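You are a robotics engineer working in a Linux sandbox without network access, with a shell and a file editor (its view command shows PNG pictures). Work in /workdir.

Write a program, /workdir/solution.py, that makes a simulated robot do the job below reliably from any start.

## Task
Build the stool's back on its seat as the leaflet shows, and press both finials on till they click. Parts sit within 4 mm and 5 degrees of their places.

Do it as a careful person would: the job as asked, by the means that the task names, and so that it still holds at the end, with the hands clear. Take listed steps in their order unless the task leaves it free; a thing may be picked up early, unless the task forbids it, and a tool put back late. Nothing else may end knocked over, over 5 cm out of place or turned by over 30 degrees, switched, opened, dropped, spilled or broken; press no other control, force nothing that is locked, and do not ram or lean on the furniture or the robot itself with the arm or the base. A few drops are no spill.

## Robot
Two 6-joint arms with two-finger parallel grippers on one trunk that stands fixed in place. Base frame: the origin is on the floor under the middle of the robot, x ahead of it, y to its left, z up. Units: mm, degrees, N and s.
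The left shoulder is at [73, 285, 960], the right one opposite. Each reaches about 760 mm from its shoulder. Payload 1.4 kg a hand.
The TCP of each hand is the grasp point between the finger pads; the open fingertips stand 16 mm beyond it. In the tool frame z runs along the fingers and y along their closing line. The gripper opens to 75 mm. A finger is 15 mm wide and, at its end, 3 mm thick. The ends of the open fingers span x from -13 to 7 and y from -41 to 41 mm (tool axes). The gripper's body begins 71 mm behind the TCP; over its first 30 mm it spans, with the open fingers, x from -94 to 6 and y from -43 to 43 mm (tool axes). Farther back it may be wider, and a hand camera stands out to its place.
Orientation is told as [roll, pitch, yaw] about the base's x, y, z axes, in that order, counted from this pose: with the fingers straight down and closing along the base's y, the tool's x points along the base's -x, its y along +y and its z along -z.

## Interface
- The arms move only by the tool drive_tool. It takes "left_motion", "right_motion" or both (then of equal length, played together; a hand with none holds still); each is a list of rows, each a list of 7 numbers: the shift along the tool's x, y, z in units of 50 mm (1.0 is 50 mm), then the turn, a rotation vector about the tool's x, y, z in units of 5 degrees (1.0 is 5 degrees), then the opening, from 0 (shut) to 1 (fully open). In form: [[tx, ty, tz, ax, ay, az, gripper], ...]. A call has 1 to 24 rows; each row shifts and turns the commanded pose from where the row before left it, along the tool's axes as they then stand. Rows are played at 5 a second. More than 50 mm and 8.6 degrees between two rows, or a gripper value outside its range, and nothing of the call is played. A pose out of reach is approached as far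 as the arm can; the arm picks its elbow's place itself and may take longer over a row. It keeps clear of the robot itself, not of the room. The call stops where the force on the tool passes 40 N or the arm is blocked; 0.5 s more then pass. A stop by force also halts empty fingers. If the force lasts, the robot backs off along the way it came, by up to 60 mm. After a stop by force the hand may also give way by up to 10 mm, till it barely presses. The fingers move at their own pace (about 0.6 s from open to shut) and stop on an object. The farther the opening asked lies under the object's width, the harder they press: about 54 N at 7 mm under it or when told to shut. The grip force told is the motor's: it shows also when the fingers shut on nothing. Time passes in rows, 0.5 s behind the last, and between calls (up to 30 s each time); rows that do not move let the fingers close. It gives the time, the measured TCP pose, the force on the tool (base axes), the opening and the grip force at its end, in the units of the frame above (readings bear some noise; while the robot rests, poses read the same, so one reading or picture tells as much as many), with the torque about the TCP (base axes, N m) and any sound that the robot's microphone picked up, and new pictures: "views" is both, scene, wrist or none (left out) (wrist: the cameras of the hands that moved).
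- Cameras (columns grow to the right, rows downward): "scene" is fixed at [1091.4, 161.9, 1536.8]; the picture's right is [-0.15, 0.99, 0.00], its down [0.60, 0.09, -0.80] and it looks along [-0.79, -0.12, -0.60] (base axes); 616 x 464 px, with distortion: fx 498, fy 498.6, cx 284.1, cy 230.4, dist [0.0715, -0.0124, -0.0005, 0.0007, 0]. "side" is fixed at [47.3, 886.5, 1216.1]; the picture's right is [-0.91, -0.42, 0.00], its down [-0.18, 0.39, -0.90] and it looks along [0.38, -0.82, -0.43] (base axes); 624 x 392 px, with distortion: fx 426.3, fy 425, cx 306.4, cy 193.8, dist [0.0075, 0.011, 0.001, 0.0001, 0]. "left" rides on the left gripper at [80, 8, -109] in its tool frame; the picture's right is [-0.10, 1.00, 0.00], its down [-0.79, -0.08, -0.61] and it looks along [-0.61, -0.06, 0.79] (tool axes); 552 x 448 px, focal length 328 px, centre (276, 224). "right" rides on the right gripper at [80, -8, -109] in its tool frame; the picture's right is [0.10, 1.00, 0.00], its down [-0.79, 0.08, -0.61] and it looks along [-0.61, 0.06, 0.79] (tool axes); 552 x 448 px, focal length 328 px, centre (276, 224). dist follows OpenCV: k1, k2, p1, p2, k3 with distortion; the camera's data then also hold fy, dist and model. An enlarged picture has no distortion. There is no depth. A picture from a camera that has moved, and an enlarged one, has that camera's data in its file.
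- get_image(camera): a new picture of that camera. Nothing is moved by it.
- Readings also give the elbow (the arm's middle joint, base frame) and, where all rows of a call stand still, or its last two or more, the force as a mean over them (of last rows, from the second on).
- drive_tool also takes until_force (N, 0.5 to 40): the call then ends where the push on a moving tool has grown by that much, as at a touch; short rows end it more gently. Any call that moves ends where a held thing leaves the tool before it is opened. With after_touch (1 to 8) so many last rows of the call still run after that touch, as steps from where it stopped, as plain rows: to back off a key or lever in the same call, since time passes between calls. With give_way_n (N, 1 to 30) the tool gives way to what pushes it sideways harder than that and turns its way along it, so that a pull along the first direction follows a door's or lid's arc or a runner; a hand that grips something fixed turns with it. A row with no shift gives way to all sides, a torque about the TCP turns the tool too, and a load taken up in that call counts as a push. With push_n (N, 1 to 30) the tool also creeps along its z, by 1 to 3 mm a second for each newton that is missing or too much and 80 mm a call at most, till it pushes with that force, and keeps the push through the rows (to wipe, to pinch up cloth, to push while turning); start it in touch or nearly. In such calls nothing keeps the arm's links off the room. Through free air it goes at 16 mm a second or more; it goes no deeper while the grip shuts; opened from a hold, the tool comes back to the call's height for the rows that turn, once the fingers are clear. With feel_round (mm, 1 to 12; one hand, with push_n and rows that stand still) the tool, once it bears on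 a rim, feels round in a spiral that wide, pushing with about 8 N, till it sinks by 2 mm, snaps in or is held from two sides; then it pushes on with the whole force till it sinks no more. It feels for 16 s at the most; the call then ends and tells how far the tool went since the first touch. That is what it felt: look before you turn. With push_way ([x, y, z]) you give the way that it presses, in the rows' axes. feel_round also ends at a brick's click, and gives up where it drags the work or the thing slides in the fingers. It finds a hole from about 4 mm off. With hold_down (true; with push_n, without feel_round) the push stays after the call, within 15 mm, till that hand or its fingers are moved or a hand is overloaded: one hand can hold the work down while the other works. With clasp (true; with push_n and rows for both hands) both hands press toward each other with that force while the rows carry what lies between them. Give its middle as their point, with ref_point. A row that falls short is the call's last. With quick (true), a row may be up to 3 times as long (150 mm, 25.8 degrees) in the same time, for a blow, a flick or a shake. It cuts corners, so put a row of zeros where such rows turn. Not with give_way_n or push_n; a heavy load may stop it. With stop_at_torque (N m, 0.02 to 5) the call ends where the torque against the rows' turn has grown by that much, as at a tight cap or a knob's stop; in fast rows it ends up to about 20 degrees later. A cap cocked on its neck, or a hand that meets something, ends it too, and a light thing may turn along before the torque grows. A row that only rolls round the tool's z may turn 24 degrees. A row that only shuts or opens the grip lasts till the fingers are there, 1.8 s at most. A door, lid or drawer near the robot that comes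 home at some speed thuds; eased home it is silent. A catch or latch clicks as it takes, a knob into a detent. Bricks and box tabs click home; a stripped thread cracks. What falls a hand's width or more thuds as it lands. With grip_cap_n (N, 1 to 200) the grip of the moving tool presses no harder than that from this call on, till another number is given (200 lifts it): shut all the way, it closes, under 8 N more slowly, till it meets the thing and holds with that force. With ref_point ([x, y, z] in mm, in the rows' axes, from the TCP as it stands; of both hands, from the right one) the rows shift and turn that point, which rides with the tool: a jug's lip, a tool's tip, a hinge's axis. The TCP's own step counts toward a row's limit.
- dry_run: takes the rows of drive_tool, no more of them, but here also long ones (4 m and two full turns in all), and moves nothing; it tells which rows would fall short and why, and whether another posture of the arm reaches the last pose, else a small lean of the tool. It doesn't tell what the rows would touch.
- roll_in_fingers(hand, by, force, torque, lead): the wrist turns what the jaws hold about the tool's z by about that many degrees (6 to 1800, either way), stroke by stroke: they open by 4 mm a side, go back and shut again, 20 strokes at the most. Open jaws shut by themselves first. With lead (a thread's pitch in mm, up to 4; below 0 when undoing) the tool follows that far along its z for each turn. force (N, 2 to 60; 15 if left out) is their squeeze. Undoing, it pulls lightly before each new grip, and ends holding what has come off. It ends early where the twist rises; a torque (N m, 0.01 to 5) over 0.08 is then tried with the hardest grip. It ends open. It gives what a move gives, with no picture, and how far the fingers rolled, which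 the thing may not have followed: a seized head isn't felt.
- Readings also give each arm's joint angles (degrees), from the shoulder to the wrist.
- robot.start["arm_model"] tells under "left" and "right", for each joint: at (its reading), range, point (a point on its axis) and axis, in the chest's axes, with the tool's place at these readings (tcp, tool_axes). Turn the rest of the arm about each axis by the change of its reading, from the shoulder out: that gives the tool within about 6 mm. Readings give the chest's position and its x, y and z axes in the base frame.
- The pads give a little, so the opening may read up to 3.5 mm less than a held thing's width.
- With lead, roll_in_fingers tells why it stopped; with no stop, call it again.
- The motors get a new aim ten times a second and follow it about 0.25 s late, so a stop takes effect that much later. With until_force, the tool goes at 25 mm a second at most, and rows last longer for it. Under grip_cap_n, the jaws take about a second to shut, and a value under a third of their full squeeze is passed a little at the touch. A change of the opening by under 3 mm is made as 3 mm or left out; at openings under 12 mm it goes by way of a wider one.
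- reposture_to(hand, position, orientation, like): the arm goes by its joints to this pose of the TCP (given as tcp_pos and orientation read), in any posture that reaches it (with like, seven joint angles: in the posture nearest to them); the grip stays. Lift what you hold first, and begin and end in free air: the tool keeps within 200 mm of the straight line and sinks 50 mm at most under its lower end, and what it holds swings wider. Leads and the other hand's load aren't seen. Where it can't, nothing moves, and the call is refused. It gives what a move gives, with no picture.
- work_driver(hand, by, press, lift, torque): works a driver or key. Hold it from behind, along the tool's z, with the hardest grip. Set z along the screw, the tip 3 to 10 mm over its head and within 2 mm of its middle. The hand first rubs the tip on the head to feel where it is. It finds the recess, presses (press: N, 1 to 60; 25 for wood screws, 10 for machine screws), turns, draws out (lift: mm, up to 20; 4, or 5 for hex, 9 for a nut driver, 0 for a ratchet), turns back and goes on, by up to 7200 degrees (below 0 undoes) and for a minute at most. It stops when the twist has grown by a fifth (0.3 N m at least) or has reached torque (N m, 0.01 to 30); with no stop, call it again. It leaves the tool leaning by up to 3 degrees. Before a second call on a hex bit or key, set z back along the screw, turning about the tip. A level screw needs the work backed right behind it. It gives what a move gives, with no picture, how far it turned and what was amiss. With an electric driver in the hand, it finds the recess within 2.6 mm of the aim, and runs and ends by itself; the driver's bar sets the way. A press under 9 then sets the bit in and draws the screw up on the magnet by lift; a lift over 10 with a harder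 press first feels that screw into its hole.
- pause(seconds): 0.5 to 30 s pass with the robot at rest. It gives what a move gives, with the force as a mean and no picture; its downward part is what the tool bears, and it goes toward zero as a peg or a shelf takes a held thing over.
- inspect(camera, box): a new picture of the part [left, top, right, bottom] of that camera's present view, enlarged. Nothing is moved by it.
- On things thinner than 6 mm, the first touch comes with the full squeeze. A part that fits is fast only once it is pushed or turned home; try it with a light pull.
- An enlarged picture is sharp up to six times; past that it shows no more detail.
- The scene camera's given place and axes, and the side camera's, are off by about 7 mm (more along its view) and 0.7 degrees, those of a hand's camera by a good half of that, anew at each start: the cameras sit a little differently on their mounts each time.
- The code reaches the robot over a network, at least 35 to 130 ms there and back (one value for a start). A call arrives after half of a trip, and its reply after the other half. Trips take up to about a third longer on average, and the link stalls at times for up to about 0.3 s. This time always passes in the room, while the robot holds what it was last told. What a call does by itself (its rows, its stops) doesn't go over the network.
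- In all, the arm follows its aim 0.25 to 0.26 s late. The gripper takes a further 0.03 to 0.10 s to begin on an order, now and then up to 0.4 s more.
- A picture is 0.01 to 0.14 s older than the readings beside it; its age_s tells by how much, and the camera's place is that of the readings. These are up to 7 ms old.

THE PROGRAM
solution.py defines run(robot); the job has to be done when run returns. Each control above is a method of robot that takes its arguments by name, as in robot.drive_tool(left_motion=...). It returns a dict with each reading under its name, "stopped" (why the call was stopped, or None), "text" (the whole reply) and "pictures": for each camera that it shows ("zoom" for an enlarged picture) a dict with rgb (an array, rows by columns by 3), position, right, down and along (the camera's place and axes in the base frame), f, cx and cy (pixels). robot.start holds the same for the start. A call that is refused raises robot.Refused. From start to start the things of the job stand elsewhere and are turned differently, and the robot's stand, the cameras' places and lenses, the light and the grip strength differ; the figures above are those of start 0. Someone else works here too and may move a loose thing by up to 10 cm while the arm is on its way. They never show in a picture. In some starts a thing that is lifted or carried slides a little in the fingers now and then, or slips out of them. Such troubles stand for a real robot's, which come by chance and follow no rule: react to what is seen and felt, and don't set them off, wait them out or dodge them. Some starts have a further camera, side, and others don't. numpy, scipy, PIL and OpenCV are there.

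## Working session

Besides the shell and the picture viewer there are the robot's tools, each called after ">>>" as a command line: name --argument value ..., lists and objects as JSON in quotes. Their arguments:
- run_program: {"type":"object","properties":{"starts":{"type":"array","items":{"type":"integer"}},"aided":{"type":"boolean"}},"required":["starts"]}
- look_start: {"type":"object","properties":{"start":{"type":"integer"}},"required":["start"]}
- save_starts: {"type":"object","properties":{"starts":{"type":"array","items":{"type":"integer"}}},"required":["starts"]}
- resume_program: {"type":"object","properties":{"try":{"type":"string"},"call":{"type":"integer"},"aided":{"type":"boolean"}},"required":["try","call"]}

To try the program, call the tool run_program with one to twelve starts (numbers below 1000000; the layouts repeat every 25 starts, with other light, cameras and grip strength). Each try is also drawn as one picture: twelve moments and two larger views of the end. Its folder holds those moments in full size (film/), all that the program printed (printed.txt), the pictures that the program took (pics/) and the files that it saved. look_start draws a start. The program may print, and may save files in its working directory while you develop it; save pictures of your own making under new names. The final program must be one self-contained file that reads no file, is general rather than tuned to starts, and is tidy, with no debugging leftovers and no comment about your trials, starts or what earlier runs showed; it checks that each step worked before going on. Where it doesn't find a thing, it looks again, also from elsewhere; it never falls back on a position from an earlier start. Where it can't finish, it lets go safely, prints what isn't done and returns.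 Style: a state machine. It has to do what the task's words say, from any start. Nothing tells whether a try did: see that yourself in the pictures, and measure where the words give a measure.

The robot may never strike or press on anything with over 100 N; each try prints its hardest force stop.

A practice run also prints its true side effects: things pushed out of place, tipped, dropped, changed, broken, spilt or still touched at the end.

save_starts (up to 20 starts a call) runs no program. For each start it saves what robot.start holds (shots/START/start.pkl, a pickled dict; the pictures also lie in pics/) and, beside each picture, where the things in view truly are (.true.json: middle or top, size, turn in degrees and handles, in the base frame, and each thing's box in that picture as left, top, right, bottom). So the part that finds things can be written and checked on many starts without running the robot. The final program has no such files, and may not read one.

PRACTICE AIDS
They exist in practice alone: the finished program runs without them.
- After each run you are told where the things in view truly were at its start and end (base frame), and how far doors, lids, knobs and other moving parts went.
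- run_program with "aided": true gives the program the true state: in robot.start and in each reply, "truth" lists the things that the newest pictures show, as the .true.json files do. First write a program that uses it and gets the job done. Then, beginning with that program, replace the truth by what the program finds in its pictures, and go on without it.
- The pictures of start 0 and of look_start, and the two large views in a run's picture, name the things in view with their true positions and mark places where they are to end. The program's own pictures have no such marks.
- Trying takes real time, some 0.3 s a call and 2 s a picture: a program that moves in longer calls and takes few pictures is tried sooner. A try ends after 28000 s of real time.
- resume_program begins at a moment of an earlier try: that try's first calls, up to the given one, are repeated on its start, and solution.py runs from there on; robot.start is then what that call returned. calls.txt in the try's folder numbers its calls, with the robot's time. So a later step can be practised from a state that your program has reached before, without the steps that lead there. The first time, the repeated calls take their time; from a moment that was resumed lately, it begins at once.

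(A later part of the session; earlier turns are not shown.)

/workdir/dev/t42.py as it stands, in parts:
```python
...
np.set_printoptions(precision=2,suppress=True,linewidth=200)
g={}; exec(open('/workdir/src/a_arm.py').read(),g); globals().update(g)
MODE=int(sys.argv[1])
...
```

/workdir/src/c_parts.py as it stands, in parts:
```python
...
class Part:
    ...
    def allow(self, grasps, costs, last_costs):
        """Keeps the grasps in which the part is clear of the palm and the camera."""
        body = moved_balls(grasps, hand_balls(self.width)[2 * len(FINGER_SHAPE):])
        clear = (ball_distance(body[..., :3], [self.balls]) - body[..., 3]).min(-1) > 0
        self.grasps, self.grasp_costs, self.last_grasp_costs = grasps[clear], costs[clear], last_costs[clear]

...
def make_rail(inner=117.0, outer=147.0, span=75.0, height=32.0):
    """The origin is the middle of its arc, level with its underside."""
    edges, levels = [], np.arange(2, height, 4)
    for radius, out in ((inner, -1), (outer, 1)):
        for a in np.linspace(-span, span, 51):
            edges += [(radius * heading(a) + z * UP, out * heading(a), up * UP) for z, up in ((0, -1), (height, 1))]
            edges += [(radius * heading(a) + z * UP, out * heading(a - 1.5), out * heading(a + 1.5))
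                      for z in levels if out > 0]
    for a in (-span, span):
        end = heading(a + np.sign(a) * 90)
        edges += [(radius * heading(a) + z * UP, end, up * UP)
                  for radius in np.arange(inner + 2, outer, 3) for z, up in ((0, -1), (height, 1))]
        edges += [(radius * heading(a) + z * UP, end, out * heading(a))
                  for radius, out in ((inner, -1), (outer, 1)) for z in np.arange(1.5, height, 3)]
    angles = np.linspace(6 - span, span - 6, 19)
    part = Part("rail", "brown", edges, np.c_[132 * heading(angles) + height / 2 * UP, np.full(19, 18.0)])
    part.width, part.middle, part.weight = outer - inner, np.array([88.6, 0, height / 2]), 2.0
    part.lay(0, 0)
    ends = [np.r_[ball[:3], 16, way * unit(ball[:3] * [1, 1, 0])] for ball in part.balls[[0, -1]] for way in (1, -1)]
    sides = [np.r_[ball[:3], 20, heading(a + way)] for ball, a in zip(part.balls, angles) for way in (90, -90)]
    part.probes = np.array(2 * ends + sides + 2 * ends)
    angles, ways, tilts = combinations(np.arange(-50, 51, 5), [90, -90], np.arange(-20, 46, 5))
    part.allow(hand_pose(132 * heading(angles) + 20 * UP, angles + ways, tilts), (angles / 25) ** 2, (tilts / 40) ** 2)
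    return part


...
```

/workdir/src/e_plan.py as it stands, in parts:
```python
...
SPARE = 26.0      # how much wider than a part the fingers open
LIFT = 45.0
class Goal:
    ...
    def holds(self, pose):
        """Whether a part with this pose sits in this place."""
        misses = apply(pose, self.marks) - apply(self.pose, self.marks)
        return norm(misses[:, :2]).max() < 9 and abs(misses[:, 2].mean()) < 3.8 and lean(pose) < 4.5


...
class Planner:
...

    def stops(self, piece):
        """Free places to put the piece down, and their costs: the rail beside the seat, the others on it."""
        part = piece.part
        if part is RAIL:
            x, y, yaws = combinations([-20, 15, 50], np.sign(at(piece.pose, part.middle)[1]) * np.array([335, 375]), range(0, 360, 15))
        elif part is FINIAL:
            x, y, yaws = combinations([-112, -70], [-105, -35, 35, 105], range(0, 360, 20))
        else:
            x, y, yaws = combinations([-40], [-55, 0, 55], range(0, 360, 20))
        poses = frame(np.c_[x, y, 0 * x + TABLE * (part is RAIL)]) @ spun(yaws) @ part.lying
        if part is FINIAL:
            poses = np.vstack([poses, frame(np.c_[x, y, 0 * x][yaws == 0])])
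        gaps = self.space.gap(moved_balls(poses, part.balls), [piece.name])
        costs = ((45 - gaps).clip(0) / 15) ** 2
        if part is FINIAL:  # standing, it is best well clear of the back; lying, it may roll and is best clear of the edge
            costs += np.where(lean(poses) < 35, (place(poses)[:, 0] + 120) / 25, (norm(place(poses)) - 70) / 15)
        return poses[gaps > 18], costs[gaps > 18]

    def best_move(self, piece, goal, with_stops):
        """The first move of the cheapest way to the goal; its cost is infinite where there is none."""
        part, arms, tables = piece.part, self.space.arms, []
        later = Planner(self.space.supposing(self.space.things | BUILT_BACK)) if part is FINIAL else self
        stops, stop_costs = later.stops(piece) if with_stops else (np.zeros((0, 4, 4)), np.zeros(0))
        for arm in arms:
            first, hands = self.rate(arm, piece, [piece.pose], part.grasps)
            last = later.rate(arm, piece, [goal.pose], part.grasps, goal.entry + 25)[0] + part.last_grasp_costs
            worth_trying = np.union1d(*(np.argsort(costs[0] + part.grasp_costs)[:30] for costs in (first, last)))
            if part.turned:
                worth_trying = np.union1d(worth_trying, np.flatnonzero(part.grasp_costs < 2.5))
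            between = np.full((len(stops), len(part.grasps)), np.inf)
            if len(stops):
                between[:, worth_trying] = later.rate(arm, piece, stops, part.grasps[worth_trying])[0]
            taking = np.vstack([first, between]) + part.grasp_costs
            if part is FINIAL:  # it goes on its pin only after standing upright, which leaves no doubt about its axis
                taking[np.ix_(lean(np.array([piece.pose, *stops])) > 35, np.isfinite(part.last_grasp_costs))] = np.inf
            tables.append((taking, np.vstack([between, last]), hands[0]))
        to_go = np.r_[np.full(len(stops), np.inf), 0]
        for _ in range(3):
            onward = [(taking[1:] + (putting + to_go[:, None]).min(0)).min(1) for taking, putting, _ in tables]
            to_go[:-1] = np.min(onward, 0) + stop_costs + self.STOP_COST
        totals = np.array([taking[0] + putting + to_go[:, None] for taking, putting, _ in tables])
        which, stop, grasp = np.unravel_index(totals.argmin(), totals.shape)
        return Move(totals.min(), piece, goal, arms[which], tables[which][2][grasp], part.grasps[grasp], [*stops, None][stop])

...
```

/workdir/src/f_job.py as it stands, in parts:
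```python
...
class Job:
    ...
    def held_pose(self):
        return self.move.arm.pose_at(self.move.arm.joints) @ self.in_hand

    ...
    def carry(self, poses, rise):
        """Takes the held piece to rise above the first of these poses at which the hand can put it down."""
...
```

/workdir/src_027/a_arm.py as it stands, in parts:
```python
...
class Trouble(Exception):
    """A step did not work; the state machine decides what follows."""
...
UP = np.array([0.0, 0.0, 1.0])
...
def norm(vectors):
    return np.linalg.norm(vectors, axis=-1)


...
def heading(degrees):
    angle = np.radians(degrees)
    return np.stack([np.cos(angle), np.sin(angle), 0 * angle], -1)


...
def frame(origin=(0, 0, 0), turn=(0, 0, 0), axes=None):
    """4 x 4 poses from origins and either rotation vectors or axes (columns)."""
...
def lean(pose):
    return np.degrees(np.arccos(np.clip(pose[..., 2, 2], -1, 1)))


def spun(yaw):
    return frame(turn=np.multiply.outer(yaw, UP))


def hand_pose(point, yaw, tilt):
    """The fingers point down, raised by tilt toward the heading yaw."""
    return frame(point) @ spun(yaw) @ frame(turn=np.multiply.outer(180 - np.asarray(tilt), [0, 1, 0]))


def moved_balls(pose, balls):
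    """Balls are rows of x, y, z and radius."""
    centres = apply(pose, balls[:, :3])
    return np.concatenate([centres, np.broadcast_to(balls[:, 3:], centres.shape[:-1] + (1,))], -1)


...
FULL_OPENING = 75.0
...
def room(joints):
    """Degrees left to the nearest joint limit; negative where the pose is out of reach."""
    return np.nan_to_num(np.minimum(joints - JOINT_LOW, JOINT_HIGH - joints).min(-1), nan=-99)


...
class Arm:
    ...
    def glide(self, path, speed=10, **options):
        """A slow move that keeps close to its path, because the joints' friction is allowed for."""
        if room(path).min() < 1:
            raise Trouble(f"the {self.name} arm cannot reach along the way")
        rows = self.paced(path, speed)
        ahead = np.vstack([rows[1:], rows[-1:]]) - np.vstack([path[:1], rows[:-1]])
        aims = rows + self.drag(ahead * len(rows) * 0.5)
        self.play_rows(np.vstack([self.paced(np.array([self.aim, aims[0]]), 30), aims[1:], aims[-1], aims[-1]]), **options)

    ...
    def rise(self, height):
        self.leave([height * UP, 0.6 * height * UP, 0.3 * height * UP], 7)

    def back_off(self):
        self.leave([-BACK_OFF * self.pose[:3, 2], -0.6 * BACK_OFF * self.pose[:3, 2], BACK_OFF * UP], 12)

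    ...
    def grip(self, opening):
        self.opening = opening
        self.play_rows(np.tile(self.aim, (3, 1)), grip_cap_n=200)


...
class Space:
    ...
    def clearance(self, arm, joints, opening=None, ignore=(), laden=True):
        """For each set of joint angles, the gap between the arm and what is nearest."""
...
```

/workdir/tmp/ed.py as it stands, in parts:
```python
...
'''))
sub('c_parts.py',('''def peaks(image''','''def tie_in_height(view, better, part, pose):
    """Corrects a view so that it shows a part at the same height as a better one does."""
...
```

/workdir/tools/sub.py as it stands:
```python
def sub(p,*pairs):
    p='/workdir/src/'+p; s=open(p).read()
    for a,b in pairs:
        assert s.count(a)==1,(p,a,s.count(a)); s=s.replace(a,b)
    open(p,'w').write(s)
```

```bash
cd /workdir && cat src/f_job.py
```

```text
# ----------------------------------------------------------------------------------- state machine

SEARCH_SPOTS = [(x, y) for x in (-100, 70, 230) for y in (-450, -220, 0, 330) if x < 200 or y < 100]
SEARCH_TURNS = (0, 35, -35, 15)
SEARCH_ROUND = len(SEARCH_SPOTS) + 1
ASIDE = (0, 20, -20)  # after a setback, the next look is from another side
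CLICK = "snap"


class Job:
    """Each state is a method that returns the next state; a Trouble leads to recover."""

    def __init__(self, robot):
        self.bench = Bench(robot)
        self.space, self.planner = self.bench.space, Planner(self.bench.space)
        self.views, self.loose, self.placed = [], [], {}
        self.piece_count, self.rack_places, self.early = 0, [], []
        self.piece = self.move = self.in_hand = self.target = None
        self.lost_at, self.searches = ARC_MIDDLE, Counter()
        self.setbacks, self.anchor = 0, self.find_seat  # the anchor is the state at which work begins anew

    def run(self, state):
        while state is not None:
            try:
                state = state()
            except (Trouble, self.bench.robot.Refused) as trouble:
                print(trouble)
                self.setbacks += 1
                state = self.recover if self.setbacks < 12 else self.give_up

    # ---- what is known

    @property
    def open_goals(self):
        """The goals that may be worked on now: the next one, or both finials."""
        goals = [goal for goal in GOALS if goal not in self.placed]
        return goals if goals and goals[0].part is FINIAL else goals[:1]

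    @property
    def missing(self):
        """The kind of part to search for, if any: one that is needed now, or that was not searched for yet."""
        known = Counter(piece.part for piece in self.loose)
        for part, count in Counter(goal.part for goal in GOALS if goal not in self.placed).items():
            needed = part is self.open_goals[0].part and not known[part]
            if known[part] < count and (needed or self.searches[part] < SEARCH_ROUND):
                return part
        return None

    def note(self, piece, pose):
        piece.pose = pose
        self.space.things[piece.name] = moved_balls(pose, piece.part.balls)

    def add(self, part, pose):
        self.piece_count += 1
        piece = Piece(f"{part.name} no. {self.piece_count}", part, pose)
        self.loose.append(piece)
        self.note(piece, pose)
        return piece

    def forget(self, piece):
        self.loose.remove(piece)
        self.space.things.pop(piece.name, None)
        if not piece.guessed:
            self.lost_at, self.searches[piece.part] = at(piece.pose, piece.part.middle), 0

    def book(self, piece, goal):
        self.space.things.pop(piece.name, None)
        piece.name = goal.name
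        self.note(piece, goal.pose)
        self.loose.remove(piece)
        self.placed[goal], self.setbacks = piece, 0

    def is_new(self, part, pose, ignore=None):
        """Whether no known piece is in this place."""
        others = [balls for name, balls in self.space.things.items() if name != ignore]
        return np.median(ball_distance(apply(pose, part.balls[:, :3]), others)) > 4

    # ---- states: getting to know the bench

    def find_seat(self):
        self.views, self.anchor = [self.bench.find_seat()], self.learn
        return self.learn

    def learn(self):
        for arm in self.bench.arms:
            if not arm.learnt:
                self.bench.park(self.bench.other(arm))
                self.views += self.bench.learn_arm(arm)
        self.anchor = self.survey
        return self.survey

    def survey(self):
        for part, pose in self.bench.survey(self.views):
            self.add(part, pose).fresh = True
            self.rack_places.append(pose)
        for part, count, views in ((RAIL, 1, self.views[-7:]), (FINIAL, 2, self.views)):
            for pose, _ in find_lying(part, views, *WORK_AREA):
                if count and self.is_new(part, pose):
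                    self.add(part, pose)
                    count -= 1
        del self.space.boxes["unseen left"], self.space.boxes["unseen right"]
        self.views, self.anchor = [], self.choose
        self.early = [piece for piece in self.loose if piece.part is FINIAL and self.planner.gets_shut_in(piece)]
        return self.choose

    def choose(self):
        """Picks the next piece and its move."""
        if not self.open_goals:
            return self.finish
        if self.missing:
            return self.search
        self.early = [piece for piece in self.early if piece in self.loose]
        goals = FINIAL_GOALS if self.early else self.open_goals
        pieces = self.early[:1] or [piece for piece in self.loose if piece.part is goals[0].part]
        pieces = [piece for piece in pieces if not piece.racked][:1] or pieces
        fresh = [piece for piece in pieces if piece.fresh]
        if not fresh:
            self.piece = pieces[0]
            return self.look
        if goals[0].part is not FINIAL and goals[0].holds(fresh[0].pose):
            self.book(fresh[0], goals[0])
            return self.choose
        self.move = self.planner.plan(fresh, goals)
        if self.move is None:
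            self.early = []
            for piece in pieces:
                piece.fresh = False
            self.loose.append(self.loose.pop(self.loose.index(pieces[0])))
            raise Trouble(f"no way was found to move a {goals[0].part.name}")
        self.piece = self.move.piece
        return self.take

    def look(self):
        """Looks closely at a loose piece, which may have been moved."""
        piece, part = self.piece, self.piece.part
        middle, points = at(piece.pose, part.middle), apply(piece.pose, part.balls[:, :3] + 6 * UP)
        elevation, distance, turn = {FINIAL: (58, 250, 30), RAIL: (58, 420, 20)}.get(part, (52, 330, 25))
        turns = np.add([-turn, turn], ASIDE[self.setbacks % 3])
        views = [self.bench.look_down(middle, turn, elevation, distance, see=points, ignore=[piece.name]) for turn in turns]
        views = [view for view in views if view]
        pose, quality = settle(part, views, piece.pose) if views else (piece.pose, 0)
        if quality < CERTAIN:
            others = [pair for pair in find_lying(part, views, middle[:2] - 170, middle[:2] + 170)
                      if self.is_new(part, pair[0], piece.name)]
            pose, quality = max([(pose, quality)] + others, key=lambda pair: pair[1])
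        if quality < SURE:
            self.forget(piece)
            if piece.guessed:
                return self.choose
            raise Trouble(f"the {part.name} is not where it was")
        piece.fresh, piece.guessed = norm(at(pose, part.middle) - middle) < 45, False
        self.note(piece, pose)
        return self.choose

    def search(self):
        """Looks over the bench for a missing piece, place by place, and from another side each time."""
        part = self.missing
        rounds, number = divmod(self.searches[part], SEARCH_ROUND)
        if rounds == len(SEARCH_TURNS):
            print(f"a {part.name} was not found")
            return self.give_up
        self.searches[part] += 1
        spots = [self.lost_at[:2]] + sorted(SEARCH_SPOTS, key=lambda spot: norm(spot - self.lost_at[:2]))
        view = self.bench.look_down(np.r_[spots[number], TABLE], SEARCH_TURNS[rounds], 62, 430)
        found = find_lying(part, [view], *WORK_AREA) if view else []
        if view and part in (SPINDLE, POST):
            upright = self.rack_places + [goal.pose for goal in PEG_GOALS]
            found += [settle(part, [view], pose, 10) for pose in upright
                      if self.is_new(part, pose) and share_shown(part, view, pose) > 0.5]
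        found = [pair for pair in found if pair[1] > (SURE + CERTAIN) / 2 and self.is_new(part, pair[0])]
        if not found:
            return self.choose
        self.piece = self.add(part, max(found, key=lambda pair: pair[1])[0])
        self.piece.guessed = True
        return self.look

    # ---- the piece in the hand

    def hold(self, in_hand):
        self.in_hand, arm, part = in_hand, self.move.arm, self.piece.part
        arm.load, arm.weight = (np.zeros((0, 4)), 0) if in_hand is None else (moved_balls(in_hand, part.balls), part.weight)

    @property
    def held_pose(self):
        return self.move.arm.pose_at(self.move.arm.joints) @ self.in_hand

    @property
    def height(self):
        """How far the held piece is above its target."""
        return (at(self.held_pose, self.piece.part.middle) - at(self.target, self.piece.part.middle))[2]

    def hand_for(self, rise):
        """The hand's pose that holds the piece at this height over its target."""
        return frame(rise * UP) @ self.target @ inverse(self.in_hand)

    def carry(self, poses, rise):
        """Takes the held piece to rise above the first of these poses at which the hand can put it down."""
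        arm = self.move.arm
        for pose in poses:
            cost, hand = self.planner.rate(arm, self.piece, [pose], inverse(self.in_hand)[None], rise)
            if np.isfinite(cost[0, 0]):
                self.target = hand[0, 0] @ self.in_hand
                return self.bench.travel(arm, self.hand_for(rise))
        raise Trouble(f"the {self.piece.part.name} cannot be put there as it is held")

    def measure(self, doubt):
        """Finds how the held piece sits in the hand; it may have slid."""
        arm, part = self.move.arm, self.piece.part
        if arm.empty:
            raise Trouble(f"the {part.name} has slipped out")
        views, about = self.both_views(self.held_pose), frame(place(arm.pose)) @ spun(bearing(arm.pose[:3, 1]) - 90)
        spread = np.array([1.5, 1.2, 1.5, 0.5, 3 if part is FINIAL else 1, 0 if part.turned else 0.6])
        pose, quality = fit(part.leading, views, self.held_pose, spread * [doubt, 1, doubt, 1.5, doubt, 1.5], about)
        if quality < (SURE + CERTAIN) / 2 or doubt > 1:
            slid = fit(part.leading, views, self.held_pose, spread * [6, 1.5, 6, 3, 8, 3], about, 28)
            pose, quality = slid if slid[1] > quality + 0.03 else (pose, quality)
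        if quality < (SURE if part is FINIAL else PLAIN):
            raise Trouble(f"the held {part.name} is not seen")
        self.hold(inverse(arm.pose_at(arm.joints)) @ pose)
        joints = arm.solve(self.hand_for(0))
        if room(joints) < 2 or self.space.clearance(arm, joints, ignore=["left", "right"], laden=False) < -2:
            raise Trouble(f"the {part.name} has turned in the fingers")

    def let_go(self):
        arm, piece = self.move.arm, self.piece
        arm.grip(piece.part.width + SPARE)
        self.hold(None)
        self.note(piece, self.target)
        arm.back_off()

    def last_look(self):
        """Where the hand's camera sees the piece; pegs in the rack are first placed by all of them together."""
        piece, part, pose = self.piece, self.piece.part, self.piece.pose
        group = [each for each in self.loose if each.racked] if piece.racked else [piece]
        view = self.bench.picture(self.move.arm, ignore=[each.name for each in group])
        spread = {FINIAL: [5, 5, 1.5, 0, 0, 0], RAIL: [5, 5, 1.5, 0.4, 0.4, 1.5]}.get(part, [5, 5, 1.5, 0.5, 0.5, 2.5])
        if piece.racked:
            pose = fit(joined(group), [view], np.eye(4), [6, 6, 2.5, 0.3, 0.3, 0.7], frame(at(pose, part.middle)))[0] @ pose
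            spread = [0.8, 0.8, 0.3, 0.4, 0.4, 0]
        pose, quality = fit(part, [view], pose, spread)
        if quality < (PLAIN if piece.racked else SURE):
            raise Trouble(f"the {part.name} is not seen in front of the hand")
        return pose

    def post_observer(self):
        """Sets the other hand's camera where it sees the piece meet its mate from the side."""
        arm, goal = self.move.arm, self.move.goal
        observer, marks = self.bench.other(arm), apply(goal.pose, goal.marks) + goal.entry * UP
        middle, observer.opening = marks.mean(0), FULL_OPENING
        behind = bearing(place(arm.pose @ arm.lens()) - middle)
        azimuth = min(behind + 75, behind - 75, key=lambda side: abs(wrap(side - bearing(observer.foot - middle))))
        azimuth += ASIDE[self.move.failures % 3]
        see = (marks[:, None] + np.outer([1, 8, 20, 35], UP)).reshape(-1, 3)
        wishes = [(middle + 40 * heading(0), bearing(observer.foot - middle), 28, 430)] if goal is RAIL_GOAL else []
        wishes += [(middle + 25 * UP, azimuth, 22, 290), (middle + 25 * UP, bearing(observer.foot - middle), 30, 330)]
        ahead = arm.solve(np.array([self.hand_for(0), self.hand_for(0) @ frame([0, 0, -BACK_OFF])]))
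        arm.ahead = ahead[room(ahead) > 0]
        try:
            if not any(self.bench.go_look(observer, *wish, above=13, see=see) for wish in wishes):
                raise Trouble("the other camera finds no place to watch from")
        finally:
            arm.ahead = ahead[:0]

    def both_views(self, pose):
        """Views of the piece near this pose by both hands, each tied to what the piece is to meet."""
        arm, piece, goal, ties = self.move.arm, self.piece, self.move.goal, self.move.ties
        marks, balls = apply(goal.pose, goal.marks) + goal.entry * UP, moved_balls(pose, piece.part.balls)
        around = np.vstack([marks - (60 if goal.mates else 20) * UP, balls[:, :3]])
        views = [self.bench.picture(arm, ignore=[piece.name]), self.bench.picture(self.bench.other(arm), around, [piece.name])]
        if goal.mates:
            for view in views:
                tie_to_mates(view, goal.mates, frame(marks.mean(0)), balls)
            return views
        for view in views:
            if ties:
                view.jitter, view.correction = ties[view.arm]
            else:
                register(view, [each.hole for each in PEG_GOALS if each not in self.placed], least=1)
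            if self.in_hand is not None:
                tie_to_hole(view, goal.hole)
        if not ties:  # the hole may not be in the hand's own view yet
            tie_in_height(*views, piece.part.leading, pose)
        ties.update({view.arm: (view.jitter, view.correction) for view in views})
        return views

    # ---- states: moving a piece

    def take(self):
        piece, part, arm, hand = self.piece, self.piece.part, self.move.arm, self.move.hand
        arm.opening, piece.fresh = part.width + SPARE, False
        arm.shunned.append(hand)
        self.bench.travel(arm, hand @ frame([0, 0, -BACK_OFF]))
        hand = self.last_look() @ inverse(piece.pose) @ hand
        arm.glide_to(hand @ frame([0, 0, -12]), 16)
        arm.approach(hand, -12 * hand[:3, 2], 1.8, slack=0 if part is FINIAL else 0.7)
        if norm(place(arm.pose) - place(hand)) > (4.5 if part is FINIAL else 9):
            raise Trouble(f"the hand does not get to the {part.name}")
        arm.grip(0)
        if not -5.5 < arm.width - part.width < (11 if part is FINIAL else 3):
            raise Trouble(f"the {part.name} was not gripped")
        off = inverse(arm.pose_at(arm.joints)) @ hand
        self.hold(frame(place(off) * [1, 0, 1], turn_of(off) * [0, 1, 0]) @ inverse(self.move.grasp))
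        del self.space.things[piece.name], arm.shunned[-1]
        for _ in range(4):
            arm.rise(LIFT)
            if self.space.gap(moved_balls(self.held_pose, part.balls)) > 5:
                break
        return self.line_up if self.move.stop is None else self.set_down

    def set_down(self):
        """Puts the piece down at a stop, to take it anew."""
        arm, piece = self.move.arm, self.piece
        stops, costs = self.planner.stops(piece)
        self.carry([self.move.stop] * (self.move.stop is not None) + list(stops[np.argsort(costs)]), 30)
        arm.glide_to(self.hand_for(-2), 6, grip_cap_n=6 if piece.part.turned else 200)
        for _ in range(2):
            if self.height > 0.5:
                arm.shift(-5 * UP, 4)
        self.let_go()
        self.early = [other for other in self.early if other is not piece]
        self.loose.insert(0, self.loose.pop(self.loose.index(piece)))
        return self.choose

    def line_up(self):
        """Brings the piece over its place and lines it up with both cameras."""
        arm, goal = self.move.arm, self.move.goal
        self.carry([goal.pose], goal.entry + 25)
        self.post_observer()
        self.move.ties.clear()
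        self.measure(2.5)
        for attempt in range(8):
            arm.approach(self.hand_for(goal.entry + 6), 18 * UP, 0.75 * goal.tolerance, apply(self.in_hand, goal.marks), 0.7)
            if self.height > goal.entry + 15:
                break
            self.measure(1)
            misses = apply(self.held_pose, goal.marks) - apply(goal.pose, goal.marks)
            if (norm(misses[:, :2]).max() < goal.tolerance * (1 + attempt / 5) and self.height > goal.entry
                    and lean(self.held_pose) < (6 if goal.part is FINIAL else 2)):
                return self.lower
        raise Trouble(f"the {goal.name} cannot be lined up")

    def lower(self):
        """Lowers the piece into its place; the hand stays high or goes aside if it has missed."""
        arm, goal = self.move.arm, self.move.goal
        for _ in range(2):
            arm.sink(self.hand_for(0), 1.5, grip_cap_n=goal.part.light_grip)
            depth, aside = goal.entry - self.height, norm((place(arm.pose) - place(self.hand_for(0)))[:2])
            if depth > 0.35 * goal.entry and aside < 0.45 * depth:
                return self.press if goal.part is FINIAL else self.check
            if depth < 0.4 * goal.entry:
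                break
            arm.glide_to(self.hand_for(self.height), 4)  # it has caught half-way
        arm.grip(0)
        arm.glide_to(self.hand_for(goal.entry + 25), 6)
        raise Trouble(f"the {goal.name} does not go in")

    def press(self):
        """Pushes the finial down, harder and harder, till it clicks."""
        arm = self.move.arm
        rest, arm.heard = arm.joints, ""
        with suppress(Trouble):
            for force in range(10, 35, 4):
                if CLICK not in arm.heard:
                    arm.lean_on(rest, force)
        with suppress(Trouble):
            arm.lean_on(rest, 0)
        if CLICK not in arm.heard:
            raise Trouble("the finial does not click")
        self.book(self.piece, self.move.goal)
        self.let_go()
        return self.choose

    def check(self):
        """Lets go and makes sure that the piece sits in its place."""
        piece, goal = self.piece, self.move.goal
        self.let_go()
        spread = [1.5, 1.5, 5, 1.5, 1.5, 0 if piece.part.turned else 0.7]
        pose, quality = fit(piece.part, self.both_views(self.target), self.target, spread, frame(at(goal.pose, goal.marks.mean(0))))
        if quality < PLAIN or not goal.holds(pose):
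            self.note(piece, pose)
            raise Trouble(f"the {goal.name} does not sit right")
        self.book(piece, goal)
        return self.choose

    # ---- states: setbacks and the end

    def recover(self):
        """Brings the hands into free air. A held piece gets two more tries, then it is put down; a lost one is searched for."""
        reply = self.bench.robot.pause(seconds=1.0)
        for arm in self.bench.arms:
            arm.read(reply)
        if self.in_hand is not None and self.move.arm.empty:
            self.piece.pose = self.held_pose
            self.forget(self.piece)
            self.hold(None)
        if self.in_hand is not None:
            self.move.failures += 1
            self.move.arm.grip(0)
            if self.space.clearance(self.move.arm, self.move.arm.joints) < 15:
                self.move.arm.rise(LIFT)
            return self.line_up if self.move.stop is None and self.move.failures < 3 else self.set_down
        for arm in self.bench.arms:
            if self.space.clearance(arm, arm.joints) < 15 or arm.opening == 0:
                arm.grip(max(arm.opening, min(arm.width + SPARE, FULL_OPENING)))
                arm.back_off()
        return self.anchor

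    def give_up(self):
        print("not done:", ", ".join(goal.name for goal in GOALS if goal not in self.placed))
        if self.in_hand is not None:
            with suppress(Trouble, self.bench.robot.Refused):
                self.set_down()
        if self.in_hand is not None:
            self.target = self.held_pose
            with suppress(Trouble, self.bench.robot.Refused):
                balls = moved_balls(self.target, self.piece.part.balls)
                self.move.arm.shift((self.space.ground(balls[:, :3]) + balls[:, 3] - balls[:, 2]).max() * UP, 6)
            with suppress(Trouble, self.bench.robot.Refused):
                self.let_go()
        return self.finish

    def finish(self):
        for arm in self.bench.arms:
            with suppress(Trouble, self.bench.robot.Refused):
                self.bench.park(arm)
        return None


def run(robot):
    job = Job(robot)
    job.run(job.find_seat)
```

```bash
cd /workdir && cat src/dbg.py dev/inject.py tools/b.sh; ls runs | tail -15; nproc
```

```text
# ===== development only
import pickle, traceback, time, io, base64, zlib, sys
np.set_printoptions(precision=1, suppress=True, linewidth=200)
_print=print; TRACE=[]; NOTES=[]
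def print(*a,file=None,**k):
    if JOB[0] is not None and not JOB[0].bench.robot.real: return _print(*a,**k)
    t=' '.join(str(x) for x in a); TRACE.append(t)
    if not t.startswith(' ') and t.split()[0] not in 'SEARCH FIND_SEAT LEARN SURVEY LOOK TAKE LINE_UP LOWER CHECK SET_DOWN PRESS FINISH RECOVER left right'.split() or 'thud' in t or 'pop' in t: NOTES.append(t[:110])
class Logged:
    def __init__(s, robot):
        s.r = robot; s.start = robot.start; s.Refused = robot.Refused; s.log = []; s.clock = 0
        s.log.append(dict(name='start', kw={}, reply=s.strip(robot.start)))
    def strip(s, r):
        e = {k: v for k, v in r.items() if k != 'pictures'}
        e['pictures'] = {c: {k: v for k, v in p.items() if k != 'rgb'} for c, p in r.get('pictures', {}).items()}
        return e
    def __getattr__(s, name):
        if name.startswith('__'): raise AttributeError(name)
        def call(**kw):
            try: r = getattr(s.r, name)(**kw)
            except s.Refused as e:
                s.log.append(dict(name=name, kw=kw, refused=str(e))); print('REFUSED', name, e); raise
            s.log.append(dict(name=name, kw=kw, reply=s.strip(r)))
            if r.get('stopped'): print('STOPPED', s.n, r['stopped'])
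            for k in r:
                if 'out of reach' in k: print(' '*('by 0.0 mm' in str(r[k]))+'SHORT', s.n, k[:5], r[k])
            for l in r.get('text','').split('\n'):
                if 'leant' in l: print('LEANT', s.n, l)
            for k in r:
                if 'sound' in k or 'hear' in k: print('  SOUND', s.n, k, r[k])
            if 'clock' in r: s.clock = r['clock']
            return r
        return call
    @property
    def n(s): return len(s.log) - 1 + OFFSET
    @property
    def real(s): return type(s.r).__name__ != 'Replay'
    def save(s):
        if s.real: pickle.dump(s.log, open('log.pkl', 'wb')); open('trace.txt','w').write('\n'.join(TRACE)+'\n')
OFFSET = 0; RESUME = None; KEEP = False; FITS = []; STOP_AT = None; JOB = [None]
def show(a):
    print(a.name,len(a.sightings),'zero',a.error[ZERO],'foot',a.foot,'lens',a.error[9:15],'sag',a.error[SAG],'white',a.white*100, *['%d:%.1f'%(len(s.holes),np.sqrt(((s.seen.ravel()-s.linear(a)[0])**2).mean())*FOCAL) for s in a.sightings[:12]])
def ori(p): return 'lean %.1f@%d yaw %.1f'%(lean(p),bearing(p[:3,2]),bearing(p[:3,0]))
_fit=fit
def fit(part,views,pose,spread,about=None,rounds=20):
    r=_fit(part,views,pose,spread,about,rounds)
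    if rounds>=20:
        print('   fit',part.name,'#%d'%views[0].arm.robot.n,''.join(v.arm.name[0] for v in views),place(r[0]),'moved',at(r[0],part.middle)-at(pose,part.middle),ori(r[0]),'q %.2f'%r[1])
    if KEEP and (rounds>=20 or KEEP>1): FITS.append((part,views,pose,r,views[0].arm.robot.n,[v.camera for v in views],[v.shows(apply(r[0],part.outline(place(inverse(r[0])@v.camera))[0])) for v in views]))
    return r
_approach=Arm.approach
def approach(s,pose,back,tolerance,points=((0,0,0),),slack=0.):
    n=s.robot.n; _approach(s,pose,back,tolerance,points,slack); P=np.array(points,float)
    print('   approach',s.name,s.robot.n-n,'miss',*(apply(s.pose_at(s.joints),P)-apply(pose,P)),'bias',s.bias)
Arm.approach=approach
_lean_on=Arm.lean_on
def lean_on(s,rest,force):
    _lean_on(s,rest,force); print('   lean',force,'tcp',place(s.pose_at(s.joints))-place(s.pose_at(rest)),'turn',turn_of(s.pose_at(s.joints)@inverse(s.pose_at(rest))),'F',s.force,'w',s.width)
Arm.lean_on=lean_on
_sink=Arm.sink
def sink(s,pose,force,**o):
    _sink(s,pose,force,**o); print('   sink: tcp off',place(s.pose_at(s.joints))-place(pose),'turn',turn_of(s.pose_at(s.joints)@inverse(pose)),'F',s.force,'w',s.width)
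Arm.sink=sink
_let_go=Job.let_go
def let_go(s):
    a=s.move.arm; print('   release: off',at(s.held_pose,s.piece.part.middle)-at(s.target,s.piece.part.middle),ori(s.held_pose),'F',a.force,'w',a.width); _let_go(s)
Job.let_go=let_go
Arm.force=property(lambda s:np.array(s.reply.get(s.name+'_mean force',s.reply[s.name+'_force'])))
Arm.weight=0; Arm.ahead=np.zeros((0,6)); Arm.shunned=[]; Arm.touching=False; Piece.guessed=False; Arm.heard=''; Arm.learnt=True; Move.failures=0; Move.ties={}
def named(): return {**{p.name:p for p in (SPINDLE,POST,RAIL,FINIAL)},**{'g '+g.name:g for g in GOALS}}
def dump(job):
    ids={id(v):k for k,v in named().items()}; ids[id(job.bench.robot)]='robot'
    anchor=job.anchor; job.anchor=anchor.__name__
    class P(pickle.Pickler):
        def persistent_id(s,o):
            if isinstance(o,type) and globals().get(o.__name__) is o and o.__module__==Job.__module__: return 'class '+o.__name__
            return ids.get(id(o))
    f=io.BytesIO(); keep=[(a,a.reply) for a in job.bench.arms]
    for a,_ in keep: a.reply={k:v for k,v in a.reply.items() if k!='pictures'}
    P(f,2).dump((job,CHANCE.bit_generator.state))
    for a,r in keep: a.reply=r
    job.anchor=anchor
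    return base64.b85encode(zlib.compress(f.getvalue()))
def load(text,robot):
    class U(pickle.Unpickler):
        def persistent_load(s,k): return robot if k=='robot' else globals()[k[6:]] if k.startswith('class ') else named()[k]
    job,CHANCE.bit_generator.state=U(io.BytesIO(zlib.decompress(base64.b85decode(text)))).load()
    job.anchor=getattr(job,job.__dict__.get('anchor','choose')); job.__dict__.setdefault('searches',Counter())
    for a in job.bench.arms: a.reply=robot.start
    for k,v in Job(robot).__dict__.items() if 'left' in robot.start.get('pictures',{}) and 'right' in robot.start['pictures'] else getattr(Job,'DEFAULTS',{}).items(): job.__dict__.setdefault(k,v)
    return job
def true_things(robot):
    for e in robot.log[::-1]:
        if 'truth' in e.get('reply',{}): return e['reply']['truth']
    return []
def traced(name):
    f=getattr(Job,name)
    def state(s):
        rb=s.bench.robot; m=s.move; extra=''
        if name=='take':
            G=inverse(m.piece.pose)@m.hand
            extra='%s %s at %s cost %.0f tilt %d head %d -> %s'%(m.arm.name,m.piece.name,at(m.piece.pose,m.piece.part.middle),m.cost,(180-lean(m.hand))*(1 if m.hand[2,0]<0 else -1),bearing(m.hand[:3,1])-90,m.goal.name if m.stop is None else (at(m.stop,m.piece.part.middle),round(lean(m.stop))))
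        if name!='choose': print('%s #%d t=%.0f'%(name.upper(),rb.n,rb.clock),extra)
        if rb.real and name not in('find_seat','learn','survey'):
            STATES[rb.n,name]=dump(s); pickle.dump(STATES,open('states.pkl','wb')); rb.save()
        if STOP_AT and STOP_AT(s,name): return None
        r=f(s)
        if name=='learn': [show(a) for a in s.bench.arms]
        if name=='survey':
            print('  boxes',[(k,*b[0][:2].round().tolist(),*b[1][:2].round().tolist()) for k,b in s.space.boxes.items() if 'block' in k])
            print('  ',*['%s %s'%(p.part.name[:3],at(p.pose,p.part.middle)[:2])+(' %d'%bearing(p.pose[:3,2 if p.part.turned else 0]) if p.part in(RAIL,FINIAL) else '') for p in s.loose],'early',[p.name for p in s.early])
        return r
    state.__name__=name; setattr(Job,name,state)
STATES={}
for _n in 'find_seat learn survey choose look search take set_down line_up lower press check recover give_up finish'.split():
    if hasattr(Job,_n): traced(_n)
def run(robot):
    robot=Logged(robot)
    try:
        job=JOB[0]=load(RESUME[1],robot) if RESUME else Job(robot)
        job.run(getattr(job,RESUME[0] if RESUME else 'find_seat'))
        print('END #%d t=%.0f placed %d'%(robot.n,robot.clock,len(job.placed)))
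    except Exception: traceback.print_exc(file=sys.stdout)
    finally: robot.save(); _print(' | '.join(NOTES)[-900:])
_tie=tie_to_hole
def tie_to_hole(view,hole):
    c=view.correction; px=view.pixels(HOLES[[hole]])[0]; _tie(view,hole); print('   tie',view.arm.name[0],'px',px.round(),'by',place(view.correction)-place(c),'total',place(view.correction))

DROPS={}
_drive=Arm.drive
def drive(s,way,**o):
    job=JOB[0]
    if not DROPS:
        rng=np.random.default_rng(zlib.crc32(np.ascontiguousarray(s.robot.start['pictures']['left']['rgb'][:40]).tobytes()))
        for name in (f'spindle {rng.integers(1,7)}',['left post','right post','rail'][rng.integers(3)]): DROPS[name]=int(rng.integers(4,30))
        print('DROPS',DROPS)
    name=job.move.goal.name if job.move else None
    if len(s.load) and s is job.move.arm and DROPS.get(name,0)>0:
        k=DROPS[name]; DROPS[name]-=len(way)-1
        if DROPS[name]<=0:
            _drive(s,way[:k+1],**o); s.opening=s.width+12; _drive(s,np.tile(s.aim,(5,1))); s.opening=0; _drive(s,np.tile(s.aim,(5,1)))
            raise Trouble('INJECTED %s at %s #%d'%(name,at(job.held_pose,job.piece.part.middle).round(),s.robot.n))
    return _drive(s,way,**o)
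Arm.drive=drive
cd /workdir; cat src/[a-y]_*.py src/dbg.py "$@" > solution.py; python -m py_compile solution.py
027_start21
027_start8
027_start9
028_start131
028_start132
028_start133
028_start134
028_start135
028_start136
028_start137
028_start138
028_start139
028_start140
028_start141
028_start142
2
```

```bash
cd /workdir && for d in runs/02[678]_start*; do awk -v d=$(basename $d) '/^TAKE/{t=$0; r=($0 ~ /rail no/ && $0 ~ /-> rail/)} r&&/^TAKE/{print d, $4, $(NF-5),$(NF-4),$(NF-3),$(NF-2)} r&&/sink: tcp/{print "     ",$0} r&&/release/{print "     ",$0}' $d/trace.txt; done | cut -c1-150 | awk '/start/{printf "\n%s",$0} /sink/{sub(/.*tcp off/,""); sub(/turn.*/,""); printf " sink%s",$0} /release/{sub(/.*off/,""); sub(/yaw.*/,""); printf " rel%s",$0}'
```

```text
026_start10 left tilt 39 head -38 sink [-0.2 -0.2  0.3]  rel [-0.1 -0.3  0.7] lean 0.5@13 
026_start12 left tilt 40 head -19 sink [ 0.2 -1.3 -1.4]  rel [ 0.1 -1.3 -0.8] lean 0.6@24 
026_start17 left tilt 29 head -23 sink [ 0.3  0.3 -0. ]  rel [ 0.6  0.2 -0. ] lean 0.4@-25 
026_start22 right tilt 35 head 40 sink [-1.4 -1.8 -0.1]  rel [-1.4 -1.6  0.1] lean 0.7@56 
026_start23 left tilt 40 head 9 sink [-0.3  0.5  0.3]  rel [0.6 0.4 0.1] lean 0.5@-21 
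026_start24 left tilt 40 head -18 sink [ 0.7 -1.2 -1.1]  rel [ 0.9 -1.3 -0.7] lean 0.3@93 
026_start36 left tilt 45 head 77 sink [-1.  -0.4 -0.4]  rel [-1.1 -0.4  0.1] lean 0.6@10 
026_start43 left tilt 34 head -55 sink [ 1.2  0.2 -0.5]  rel [ 1.6  0.1 -0.7] lean 0.2@-64 
026_start44 left tilt 35 head 0 sink [ 0.9 -1.4 -0.4]  rel [ 1.  -1.4  0.1] lean 0.6@27 
027_start125 left tilt 29 head -30 sink [-0.8  1.9  0.3]  rel [-0.4  1.7  0.4] lean 0.3@-27 
027_start126 left tilt 44 head 33 sink [-1.2  1.   0.3]  rel [-0.9  1.   0.1] lean 0.4@-49 
027_start127 left tilt 34 head 19 sink [-0.2 -0.3 -0.4]  rel [-0.  -0.4 -0.1] lean 0.5@-1 
027_start128 left tilt 39 head -15 sink [ 0.  -1.1 -0.4]  rel [-0.1 -1.1  0.2] lean 0.7@25 
027_start129 left tilt 34 head -8 sink [-1.3  1.3  0.1]  rel [-0.8  1.3 -0. ] lean 0.3@-18 
027_start130 left tilt 44 head -1 sink [-0.1  0.   0.7]  rel [ 0.3 -0.1  0.8] lean 0.4@1 
027_start14 left tilt 29 head -10
027_start14 left tilt 30 head -11 sink [ 0.1  0.2 -0.1]  rel [ 0.2  0.1 -0.1] lean 0.2@-4 
027_start15 left tilt 45 head -40 sink [-1.   0.4  0.5]  rel [-0.9  0.3  0.6] lean 0.3@-34 
027_start16 left tilt 19 head -93 sink [ 0.  -0.3 -0.2]  rel [ 0.  -0.3  0.3] lean 0.6@32 
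027_start21 left tilt 39 head -40 sink [-0.7  1.  -0.5]  rel [-0.5  0.8 -0.4] lean 0.5@-17 
027_start8 right tilt 45 head 22 sink [-1.6  0.2 -1.3]  rel [-1.8  0.2 -0.8] lean 0.9@-6 
027_start9 left tilt 19 head -57 sink [-0.3  0.2 -1.1]  rel [-0.3  0.1 -1. ] lean 0.6@-1 
028_start132 left tilt 35 head -260 sink [-0.3 -0.1 -1.1]  rel [-0.1 -0.3 -0.6] lean 0.6@23 
028_start142 left tilt -14 head 61 sink [-1.3 -7.3 26.1]  rel [ 0.2 -0.6  1.4] lean 0.3@-15 
028_start142 left tilt -20 head -67 sink [-1.5 -5.8 22.6]  rel [-1.4 -6.  23. ] lean 3.2@93 
028_start142 left tilt 35 head -53 sink [0.3 0.7 2.1]  rel [0.5 0.6 2. ] lean 0.1@-117 
```

```bash
cd /workdir && cat tools/kin.py | head -120
```

```text
"""kin.py [layouts]: runs the job's planning and routing on a kinematic stand-in with perfect perception"""
import sys,pickle,io,contextlib,time; sys.path.insert(0,'/workdir/tools')
from rp import *; from lay import layout
import glob
def simulate(s,flip=(0,0),moved=None,verbose=False,only=None):
    g=build(*sorted(glob.glob('/workdir/src/[a-y]_*.py'))); globals().update({k:v for k,v in g.items() if k!='run'})
    start=pickle.load(open(f'/workdir/shots/{s}/start.pkl','rb'))
    class Fake:
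        class Refused(Exception): pass
        def __init__(r): r.start=start; r.P={n:read_pose(start,n) for n in('left','right')}; r.w={'left':75,'right':75}; r.t=0
        def reply(r):
            d={'stopped':None,'text':'','heard':'snap'}
            for n in r.P:
                d[n+'_tcp_pos']=place(r.P[n]); d[n+'_orientation']=Rotation.from_matrix(r.P[n][:3,:3]*[-1,1,-1]).as_euler('xyz',degrees=True); d[n+'_width']=r.w[n]; d[n+'_joint angles']=[0]*7
            return d
        def drive_tool(r,left_motion=None,right_motion=None,**o):
            n='left' if left_motion else 'right'
            for w in left_motion or right_motion:
                assert norm(np.array(w[:3]))<=1 and norm(np.array(w[3:6]))<=1.72,w
                r.P[n]=r.P[n]@frame(np.array(w[:3])*50,np.array(w[3:6])*5); r.t+=.2
            r.w[n]=w[6]*75 or job.piece.part.width; r.t+=.6
            return r.reply()
        def pause(r,seconds): r.t+=seconds; return r.reply()
    R=Fake(); job=Job(R); T=layout(s); o=np.array([t['centre'] for t in T if 'seat' in t['name']][0])+[-7.5,0,14]
    for a in job.bench.arms: a.error[:]=0; a.error[SHIFT]=SHOULDERS[a.name]-o
    Arm.drag=lambda s,w:0*w; Arm.bend=lambda s,j,f:np.zeros(6)
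    class V:
        def __init__(v,arm): v.arm=arm; v.screens=[]; v.correction=np.eye(4); v.jitter=0
    Bench.picture=lambda b,arm,around=None,ignore=():V(arm)
    g['fit']=lambda part,views,pose,*a,**k:(pose,1.); g['settle']=lambda part,views,pose,*a,**k:(pose,1.); g['register']=g['tie_to_hole']=lambda *a,**k:[]
    job.space.boxes=dict(FIXTURES); job.space.boxes['block 0']=box([-43,-416,TABLE],[148,-224,-3]); job.space.boxes['block 1']=box([-104,-193,TABLE],[-30,-166,-12])
    k=0
    for x,y in [(122.5,-390),(122.5,-250),(-17.5,-250),(122.5,-320),(52.5,-390),(-17.5,-320),(52.5,-250),(52.5,-320)]: job.add(POST if x>100 and y!=-320 else SPINDLE,frame([x,y,RACK_FLOOR])).fresh=True
    for t in T:
        c=np.array(t['centre'])-o
        if 'rail' in t['name']:
            P=spun(t['yaw']+90); job.add(RAIL,frame([c[0],c[1],TABLE])@P@RAIL.lying)
        elif 'finial' in t['name']:
            if moved is not None: c[:2]=moved[k]
            job.add(FINIAL,frame([c[0],c[1],TABLE])@spun(t['yaw']+180*flip[k])@frame([3.4,0,0])@FINIAL.lying); k+=1
    for a in job.bench.arms: a.sweep(np.array([PARKED]))
    job.anchor=job.choose; job.early=[p for p in job.loose if p.part is FINIAL and job.planner.gets_shut_in(p)]
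    if only:
        for goal in GOALS:
            if goal.part.name not in only and not (goal.part is FINIAL) : job.book([p for p in job.loose if p.part is goal.part][0],goal)
        job.early=[]
    log=[]; take=Job.take
    def traced(j):
        m=j.move; log.append('%s%s%.0f%s'%(m.arm.name[0],m.piece.part.name[0].upper(),m.cost,'' if m.stop is None else '*'))
        if verbose: print(m.arm.name,m.piece.name,at(m.piece.pose,m.piece.part.middle).round(),'cost %.0f tilt %d head %d'%(m.cost,(180-lean(m.hand))*(1 if m.hand[2,0]<0 else -1),bearing(m.hand[:3,1])-90),m.goal.name if m.stop is None else (at(m.stop,m.piece.part.middle).round(),round(lean(m.stop))))
        return take(j)
    Job.search=lambda j:print('SEARCH')
    Job.take=traced; out=io.StringIO(); t0=time.time()
    with contextlib.redirect_stdout(sys.stdout if verbose else out): job.run(job.choose)
    print(s,flip,'placed',len(job.placed),' '.join(log),'t %.0f cpu %.0f'%(R.t,time.time()-t0),dict(Counter(out.getvalue().strip().split('\n'))) if out.getvalue() else '',flush=True)
    return job,g
if __name__=='__main__':
    for s in [int(a) for a in sys.argv[1:] if a.isdigit()] or range(25): simulate(s,(s%2,s//2%2) if 'flip' not in sys.argv else (1-s%2,1-s//2%2),verbose='v' in sys.argv,only=['finial'] if 'fin' in sys.argv else None)
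```

```bash
cd /workdir && cp -r src src_028 && PYTHONPATH=tools python - <<'EOF'
from sub import sub
sub('e_plan.py',
("""        return norm(misses[:, :2]).max() < 9 and abs(misses[:, 2].mean()) < 3.8 and lean(pose) < 4.5
""","""        return norm(misses[:, :2]).max() < 9 and -8 < misses[:, 2].mean() < 3.8 and lean(pose) < 4.5
"""),
('''    def stops(self, piece):
        """Free places to put the piece down, and their costs: the rail beside the seat, the others on it."""
''','''    def stops(self, piece, lying):
        """Free places to lay the piece down so, and their costs: the rail beside the seat, the others on it."""
'''),
("@ spun(yaws) @ part.lying\n","@ spun(yaws) @ lying\n"),
("later.stops(piece) if with_stops","later.stops(piece, part.lying) if with_stops"),
)
sub('f_job.py',
('''        """Puts the piece down at a stop, to take it anew."""
        arm, piece = self.move.arm, self.piece
        stops, costs = self.planner.stops(piece)
        self.carry([self.move.stop] * (self.move.stop is not None) + list(stops[np.argsort(costs)]), 30)
''','''        """Puts the piece down at a stop, to take it anew; if need be, tilted as it is held."""
        arm, piece = self.move.arm, self.piece
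        as_held = frame(axes=self.held_pose[:3, :3]) @ frame(-piece.part.middle)
        balls = moved_balls(as_held, piece.part.balls)
        poses = [] if self.move.stop is None else [self.move.stop]
        for lying in (piece.part.lying, frame((balls[:, 3] - balls[:, 2]).max() * UP) @ as_held):
            stops, costs = self.planner.stops(piece, lying)
            poses += list(stops[np.argsort(costs)])
        self.carry(poses, 30)
'''),
('''laden=False) < -2:
            raise Trouble(f"the {part.name} has turned in the fingers")
''','''laden=False) < -2:
            self.move.failures += 2
            raise Trouble(f"the {part.name} has turned in the fingers")
'''),
('''            if self.space.clearance(self.move.arm, self.move.arm.joints) < 15:
                self.move.arm.rise(LIFT)
''','''            if self.space.clearance(self.move.arm, self.move.arm.joints) < 15:
                with suppress(Trouble):
                    self.move.arm.rise(LIFT)
'''),
('''                arm.grip(max(arm.opening, min(arm.width + SPARE, FULL_OPENING)))
                arm.back_off()
''','''                arm.grip(max(arm.opening, min(arm.width + SPARE, FULL_OPENING)))
                with suppress(Trouble):
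                    arm.back_off()
'''),
('''            if depth > 0.35 * goal.entry and aside < 0.45 * depth:
''','''            if depth > max(0.35 * goal.entry, goal.entry - 14) and aside < 0.45 * depth:
'''),
)
sub('a_arm.py',
('''        if room(path).min() < 1:
            raise Trouble(f"the {self.name} arm cannot reach along the way")
''','''        if room(path).min() < np.clip(room(path[0]) - 0.5, -3, 1):
            raise Trouble(f"the {self.name} arm cannot reach along the way")
'''))
sub('c_parts.py',
('''    part.allow(hand_pose(132 * heading(angles) + 20 * UP, angles + ways, tilts), (angles / 25) ** 2, (tilts / 40) ** 2)
''','''    part.allow(hand_pose(132 * heading(angles) + 20 * UP, angles + ways, tilts), (angles / 25) ** 2,
               (tilts / 40) ** 2 + (15 - tilts).clip(0))  # the camera must look in under it
'''))
EOF
sed -i "s/g\['register'\]=g\['tie_to_hole'\]=/g['register']=g['tie_to_hole']=g['tie_to_mates']=g['tie_in_height']=/" tools/kin.py
sed -i "s/only=\['finial'\] if 'fin' in sys.argv else None/only=['finial'] if 'fin' in sys.argv else ['rail'] if 'rail' in sys.argv else None/" tools/kin.py
(OMP_NUM_THREADS=1 timeout 560 python tools/kin.py 0 1 2 3 4 5 6 7 8 9 10 11 12 rail > tmp/k1.txt 2>&1 &) ; OMP_NUM_THREADS=1 timeout 560 python tools/kin.py 13 14 15 16 17 18 19 20 21 22 23 24 rail > tmp/k2.txt 2>&1; sleep 5; cat tmp/k1.txt tmp/k2.txt | cut -c1-200
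```

```text
0 (0, 0) placed 11 lR23* lR6 rF28* lF5 rF26* rF4 t 263 cpu 29 
1 (1, 0) placed 11 lR8 rF39* rF6 rF27* lF6 t 217 cpu 23 
2 (0, 1) placed 11 lR6 lF32* lF4 rF26* rF6 t 214 cpu 29 
3 (1, 1) placed 11 lR8 rF26* lF6 rF25* rF6 t 215 cpu 24 
4 (0, 0) placed 11 lR8 lF30* lF5 rF27* rF8 t 213 cpu 23 
5 (1, 0) placed 11 lR6 rF56* lF24* lF5 rF58* rF25* rF4 t 304 cpu 52 
6 (0, 1) placed 11 lR25* lR6 rF41* lF23* lF4 rF54* lF24* rF6 t 337 cpu 48 
7 (1, 1) placed 11 lR25* lR7 rF30* lF4 rF27* rF6 t 248 cpu 27 
8 (0, 0) placed 11 lR29* rR10 rF25* rF6 rF27* lF8 t 260 cpu 25 
9 (1, 0) placed 11 lR8 rF26* lF4 rF45* lF24* lF6 t 259 cpu 41 
10 (0, 1) placed 11 lR27* lR8 rF27* lF5 rF26* rF6 t 251 cpu 40 
11 (1, 1) placed 11 lR8 lF51* lF24* lF5 rF56* rF27* rF8 t 297 cpu 69 
13 (1, 0) placed 11 lR26* lR7 rF24* lF5 rF27* rF8 t 245 cpu 26 
14 (0, 1) placed 11 lR27* lR8 rF54* rF26* lF5 lF39* rF7 t 310 cpu 42 
15 (1, 1) placed 11 lR7 rF24* rF4 rF27* lF6 t 230 cpu 29 
16 (0, 0) placed 11 lR14 rF24* rF5 rF35* lF5 t 220 cpu 26 
17 (1, 0) placed 11 lR26* lR7 rF41* lF22* lF4 rF43* lF24* lF5 t 315 cpu 46 
18 (0, 1) placed 11 lR9 rF25* lF5 rF36* rF6 t 213 cpu 24 
19 (1, 1) placed 11 lR8 rF35* lF5 rF26* rF6 t 221 cpu 27 
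20 (0, 0) placed 11 lR8 rF67* lF23* lF5 rF28* rF8 t 255 cpu 34 
21 (1, 0) placed 11 lR7 rF54* rF24* rF5 rF27* lF5 t 255 cpu 44 
22 (0, 1) placed 11 lR24* lR6 rF56* lF25* rF5 rF28* lF5 t 315 cpu 66 
23 (1, 1) placed 11 lR9 rF26* lF6 rF27* rF8 t 211 cpu 36 
24 (0, 0) placed 11 lR8 rF25* rF5 rF25* lF6 t 224 cpu 43 
```

```bash
cd /workdir && sed -i 's/# the camera must look in under it/# it is lined up best with the fingers raised/' src/c_parts.py && sh tools/b.sh && grep -c DROPS solution.py
```

```text
0
```

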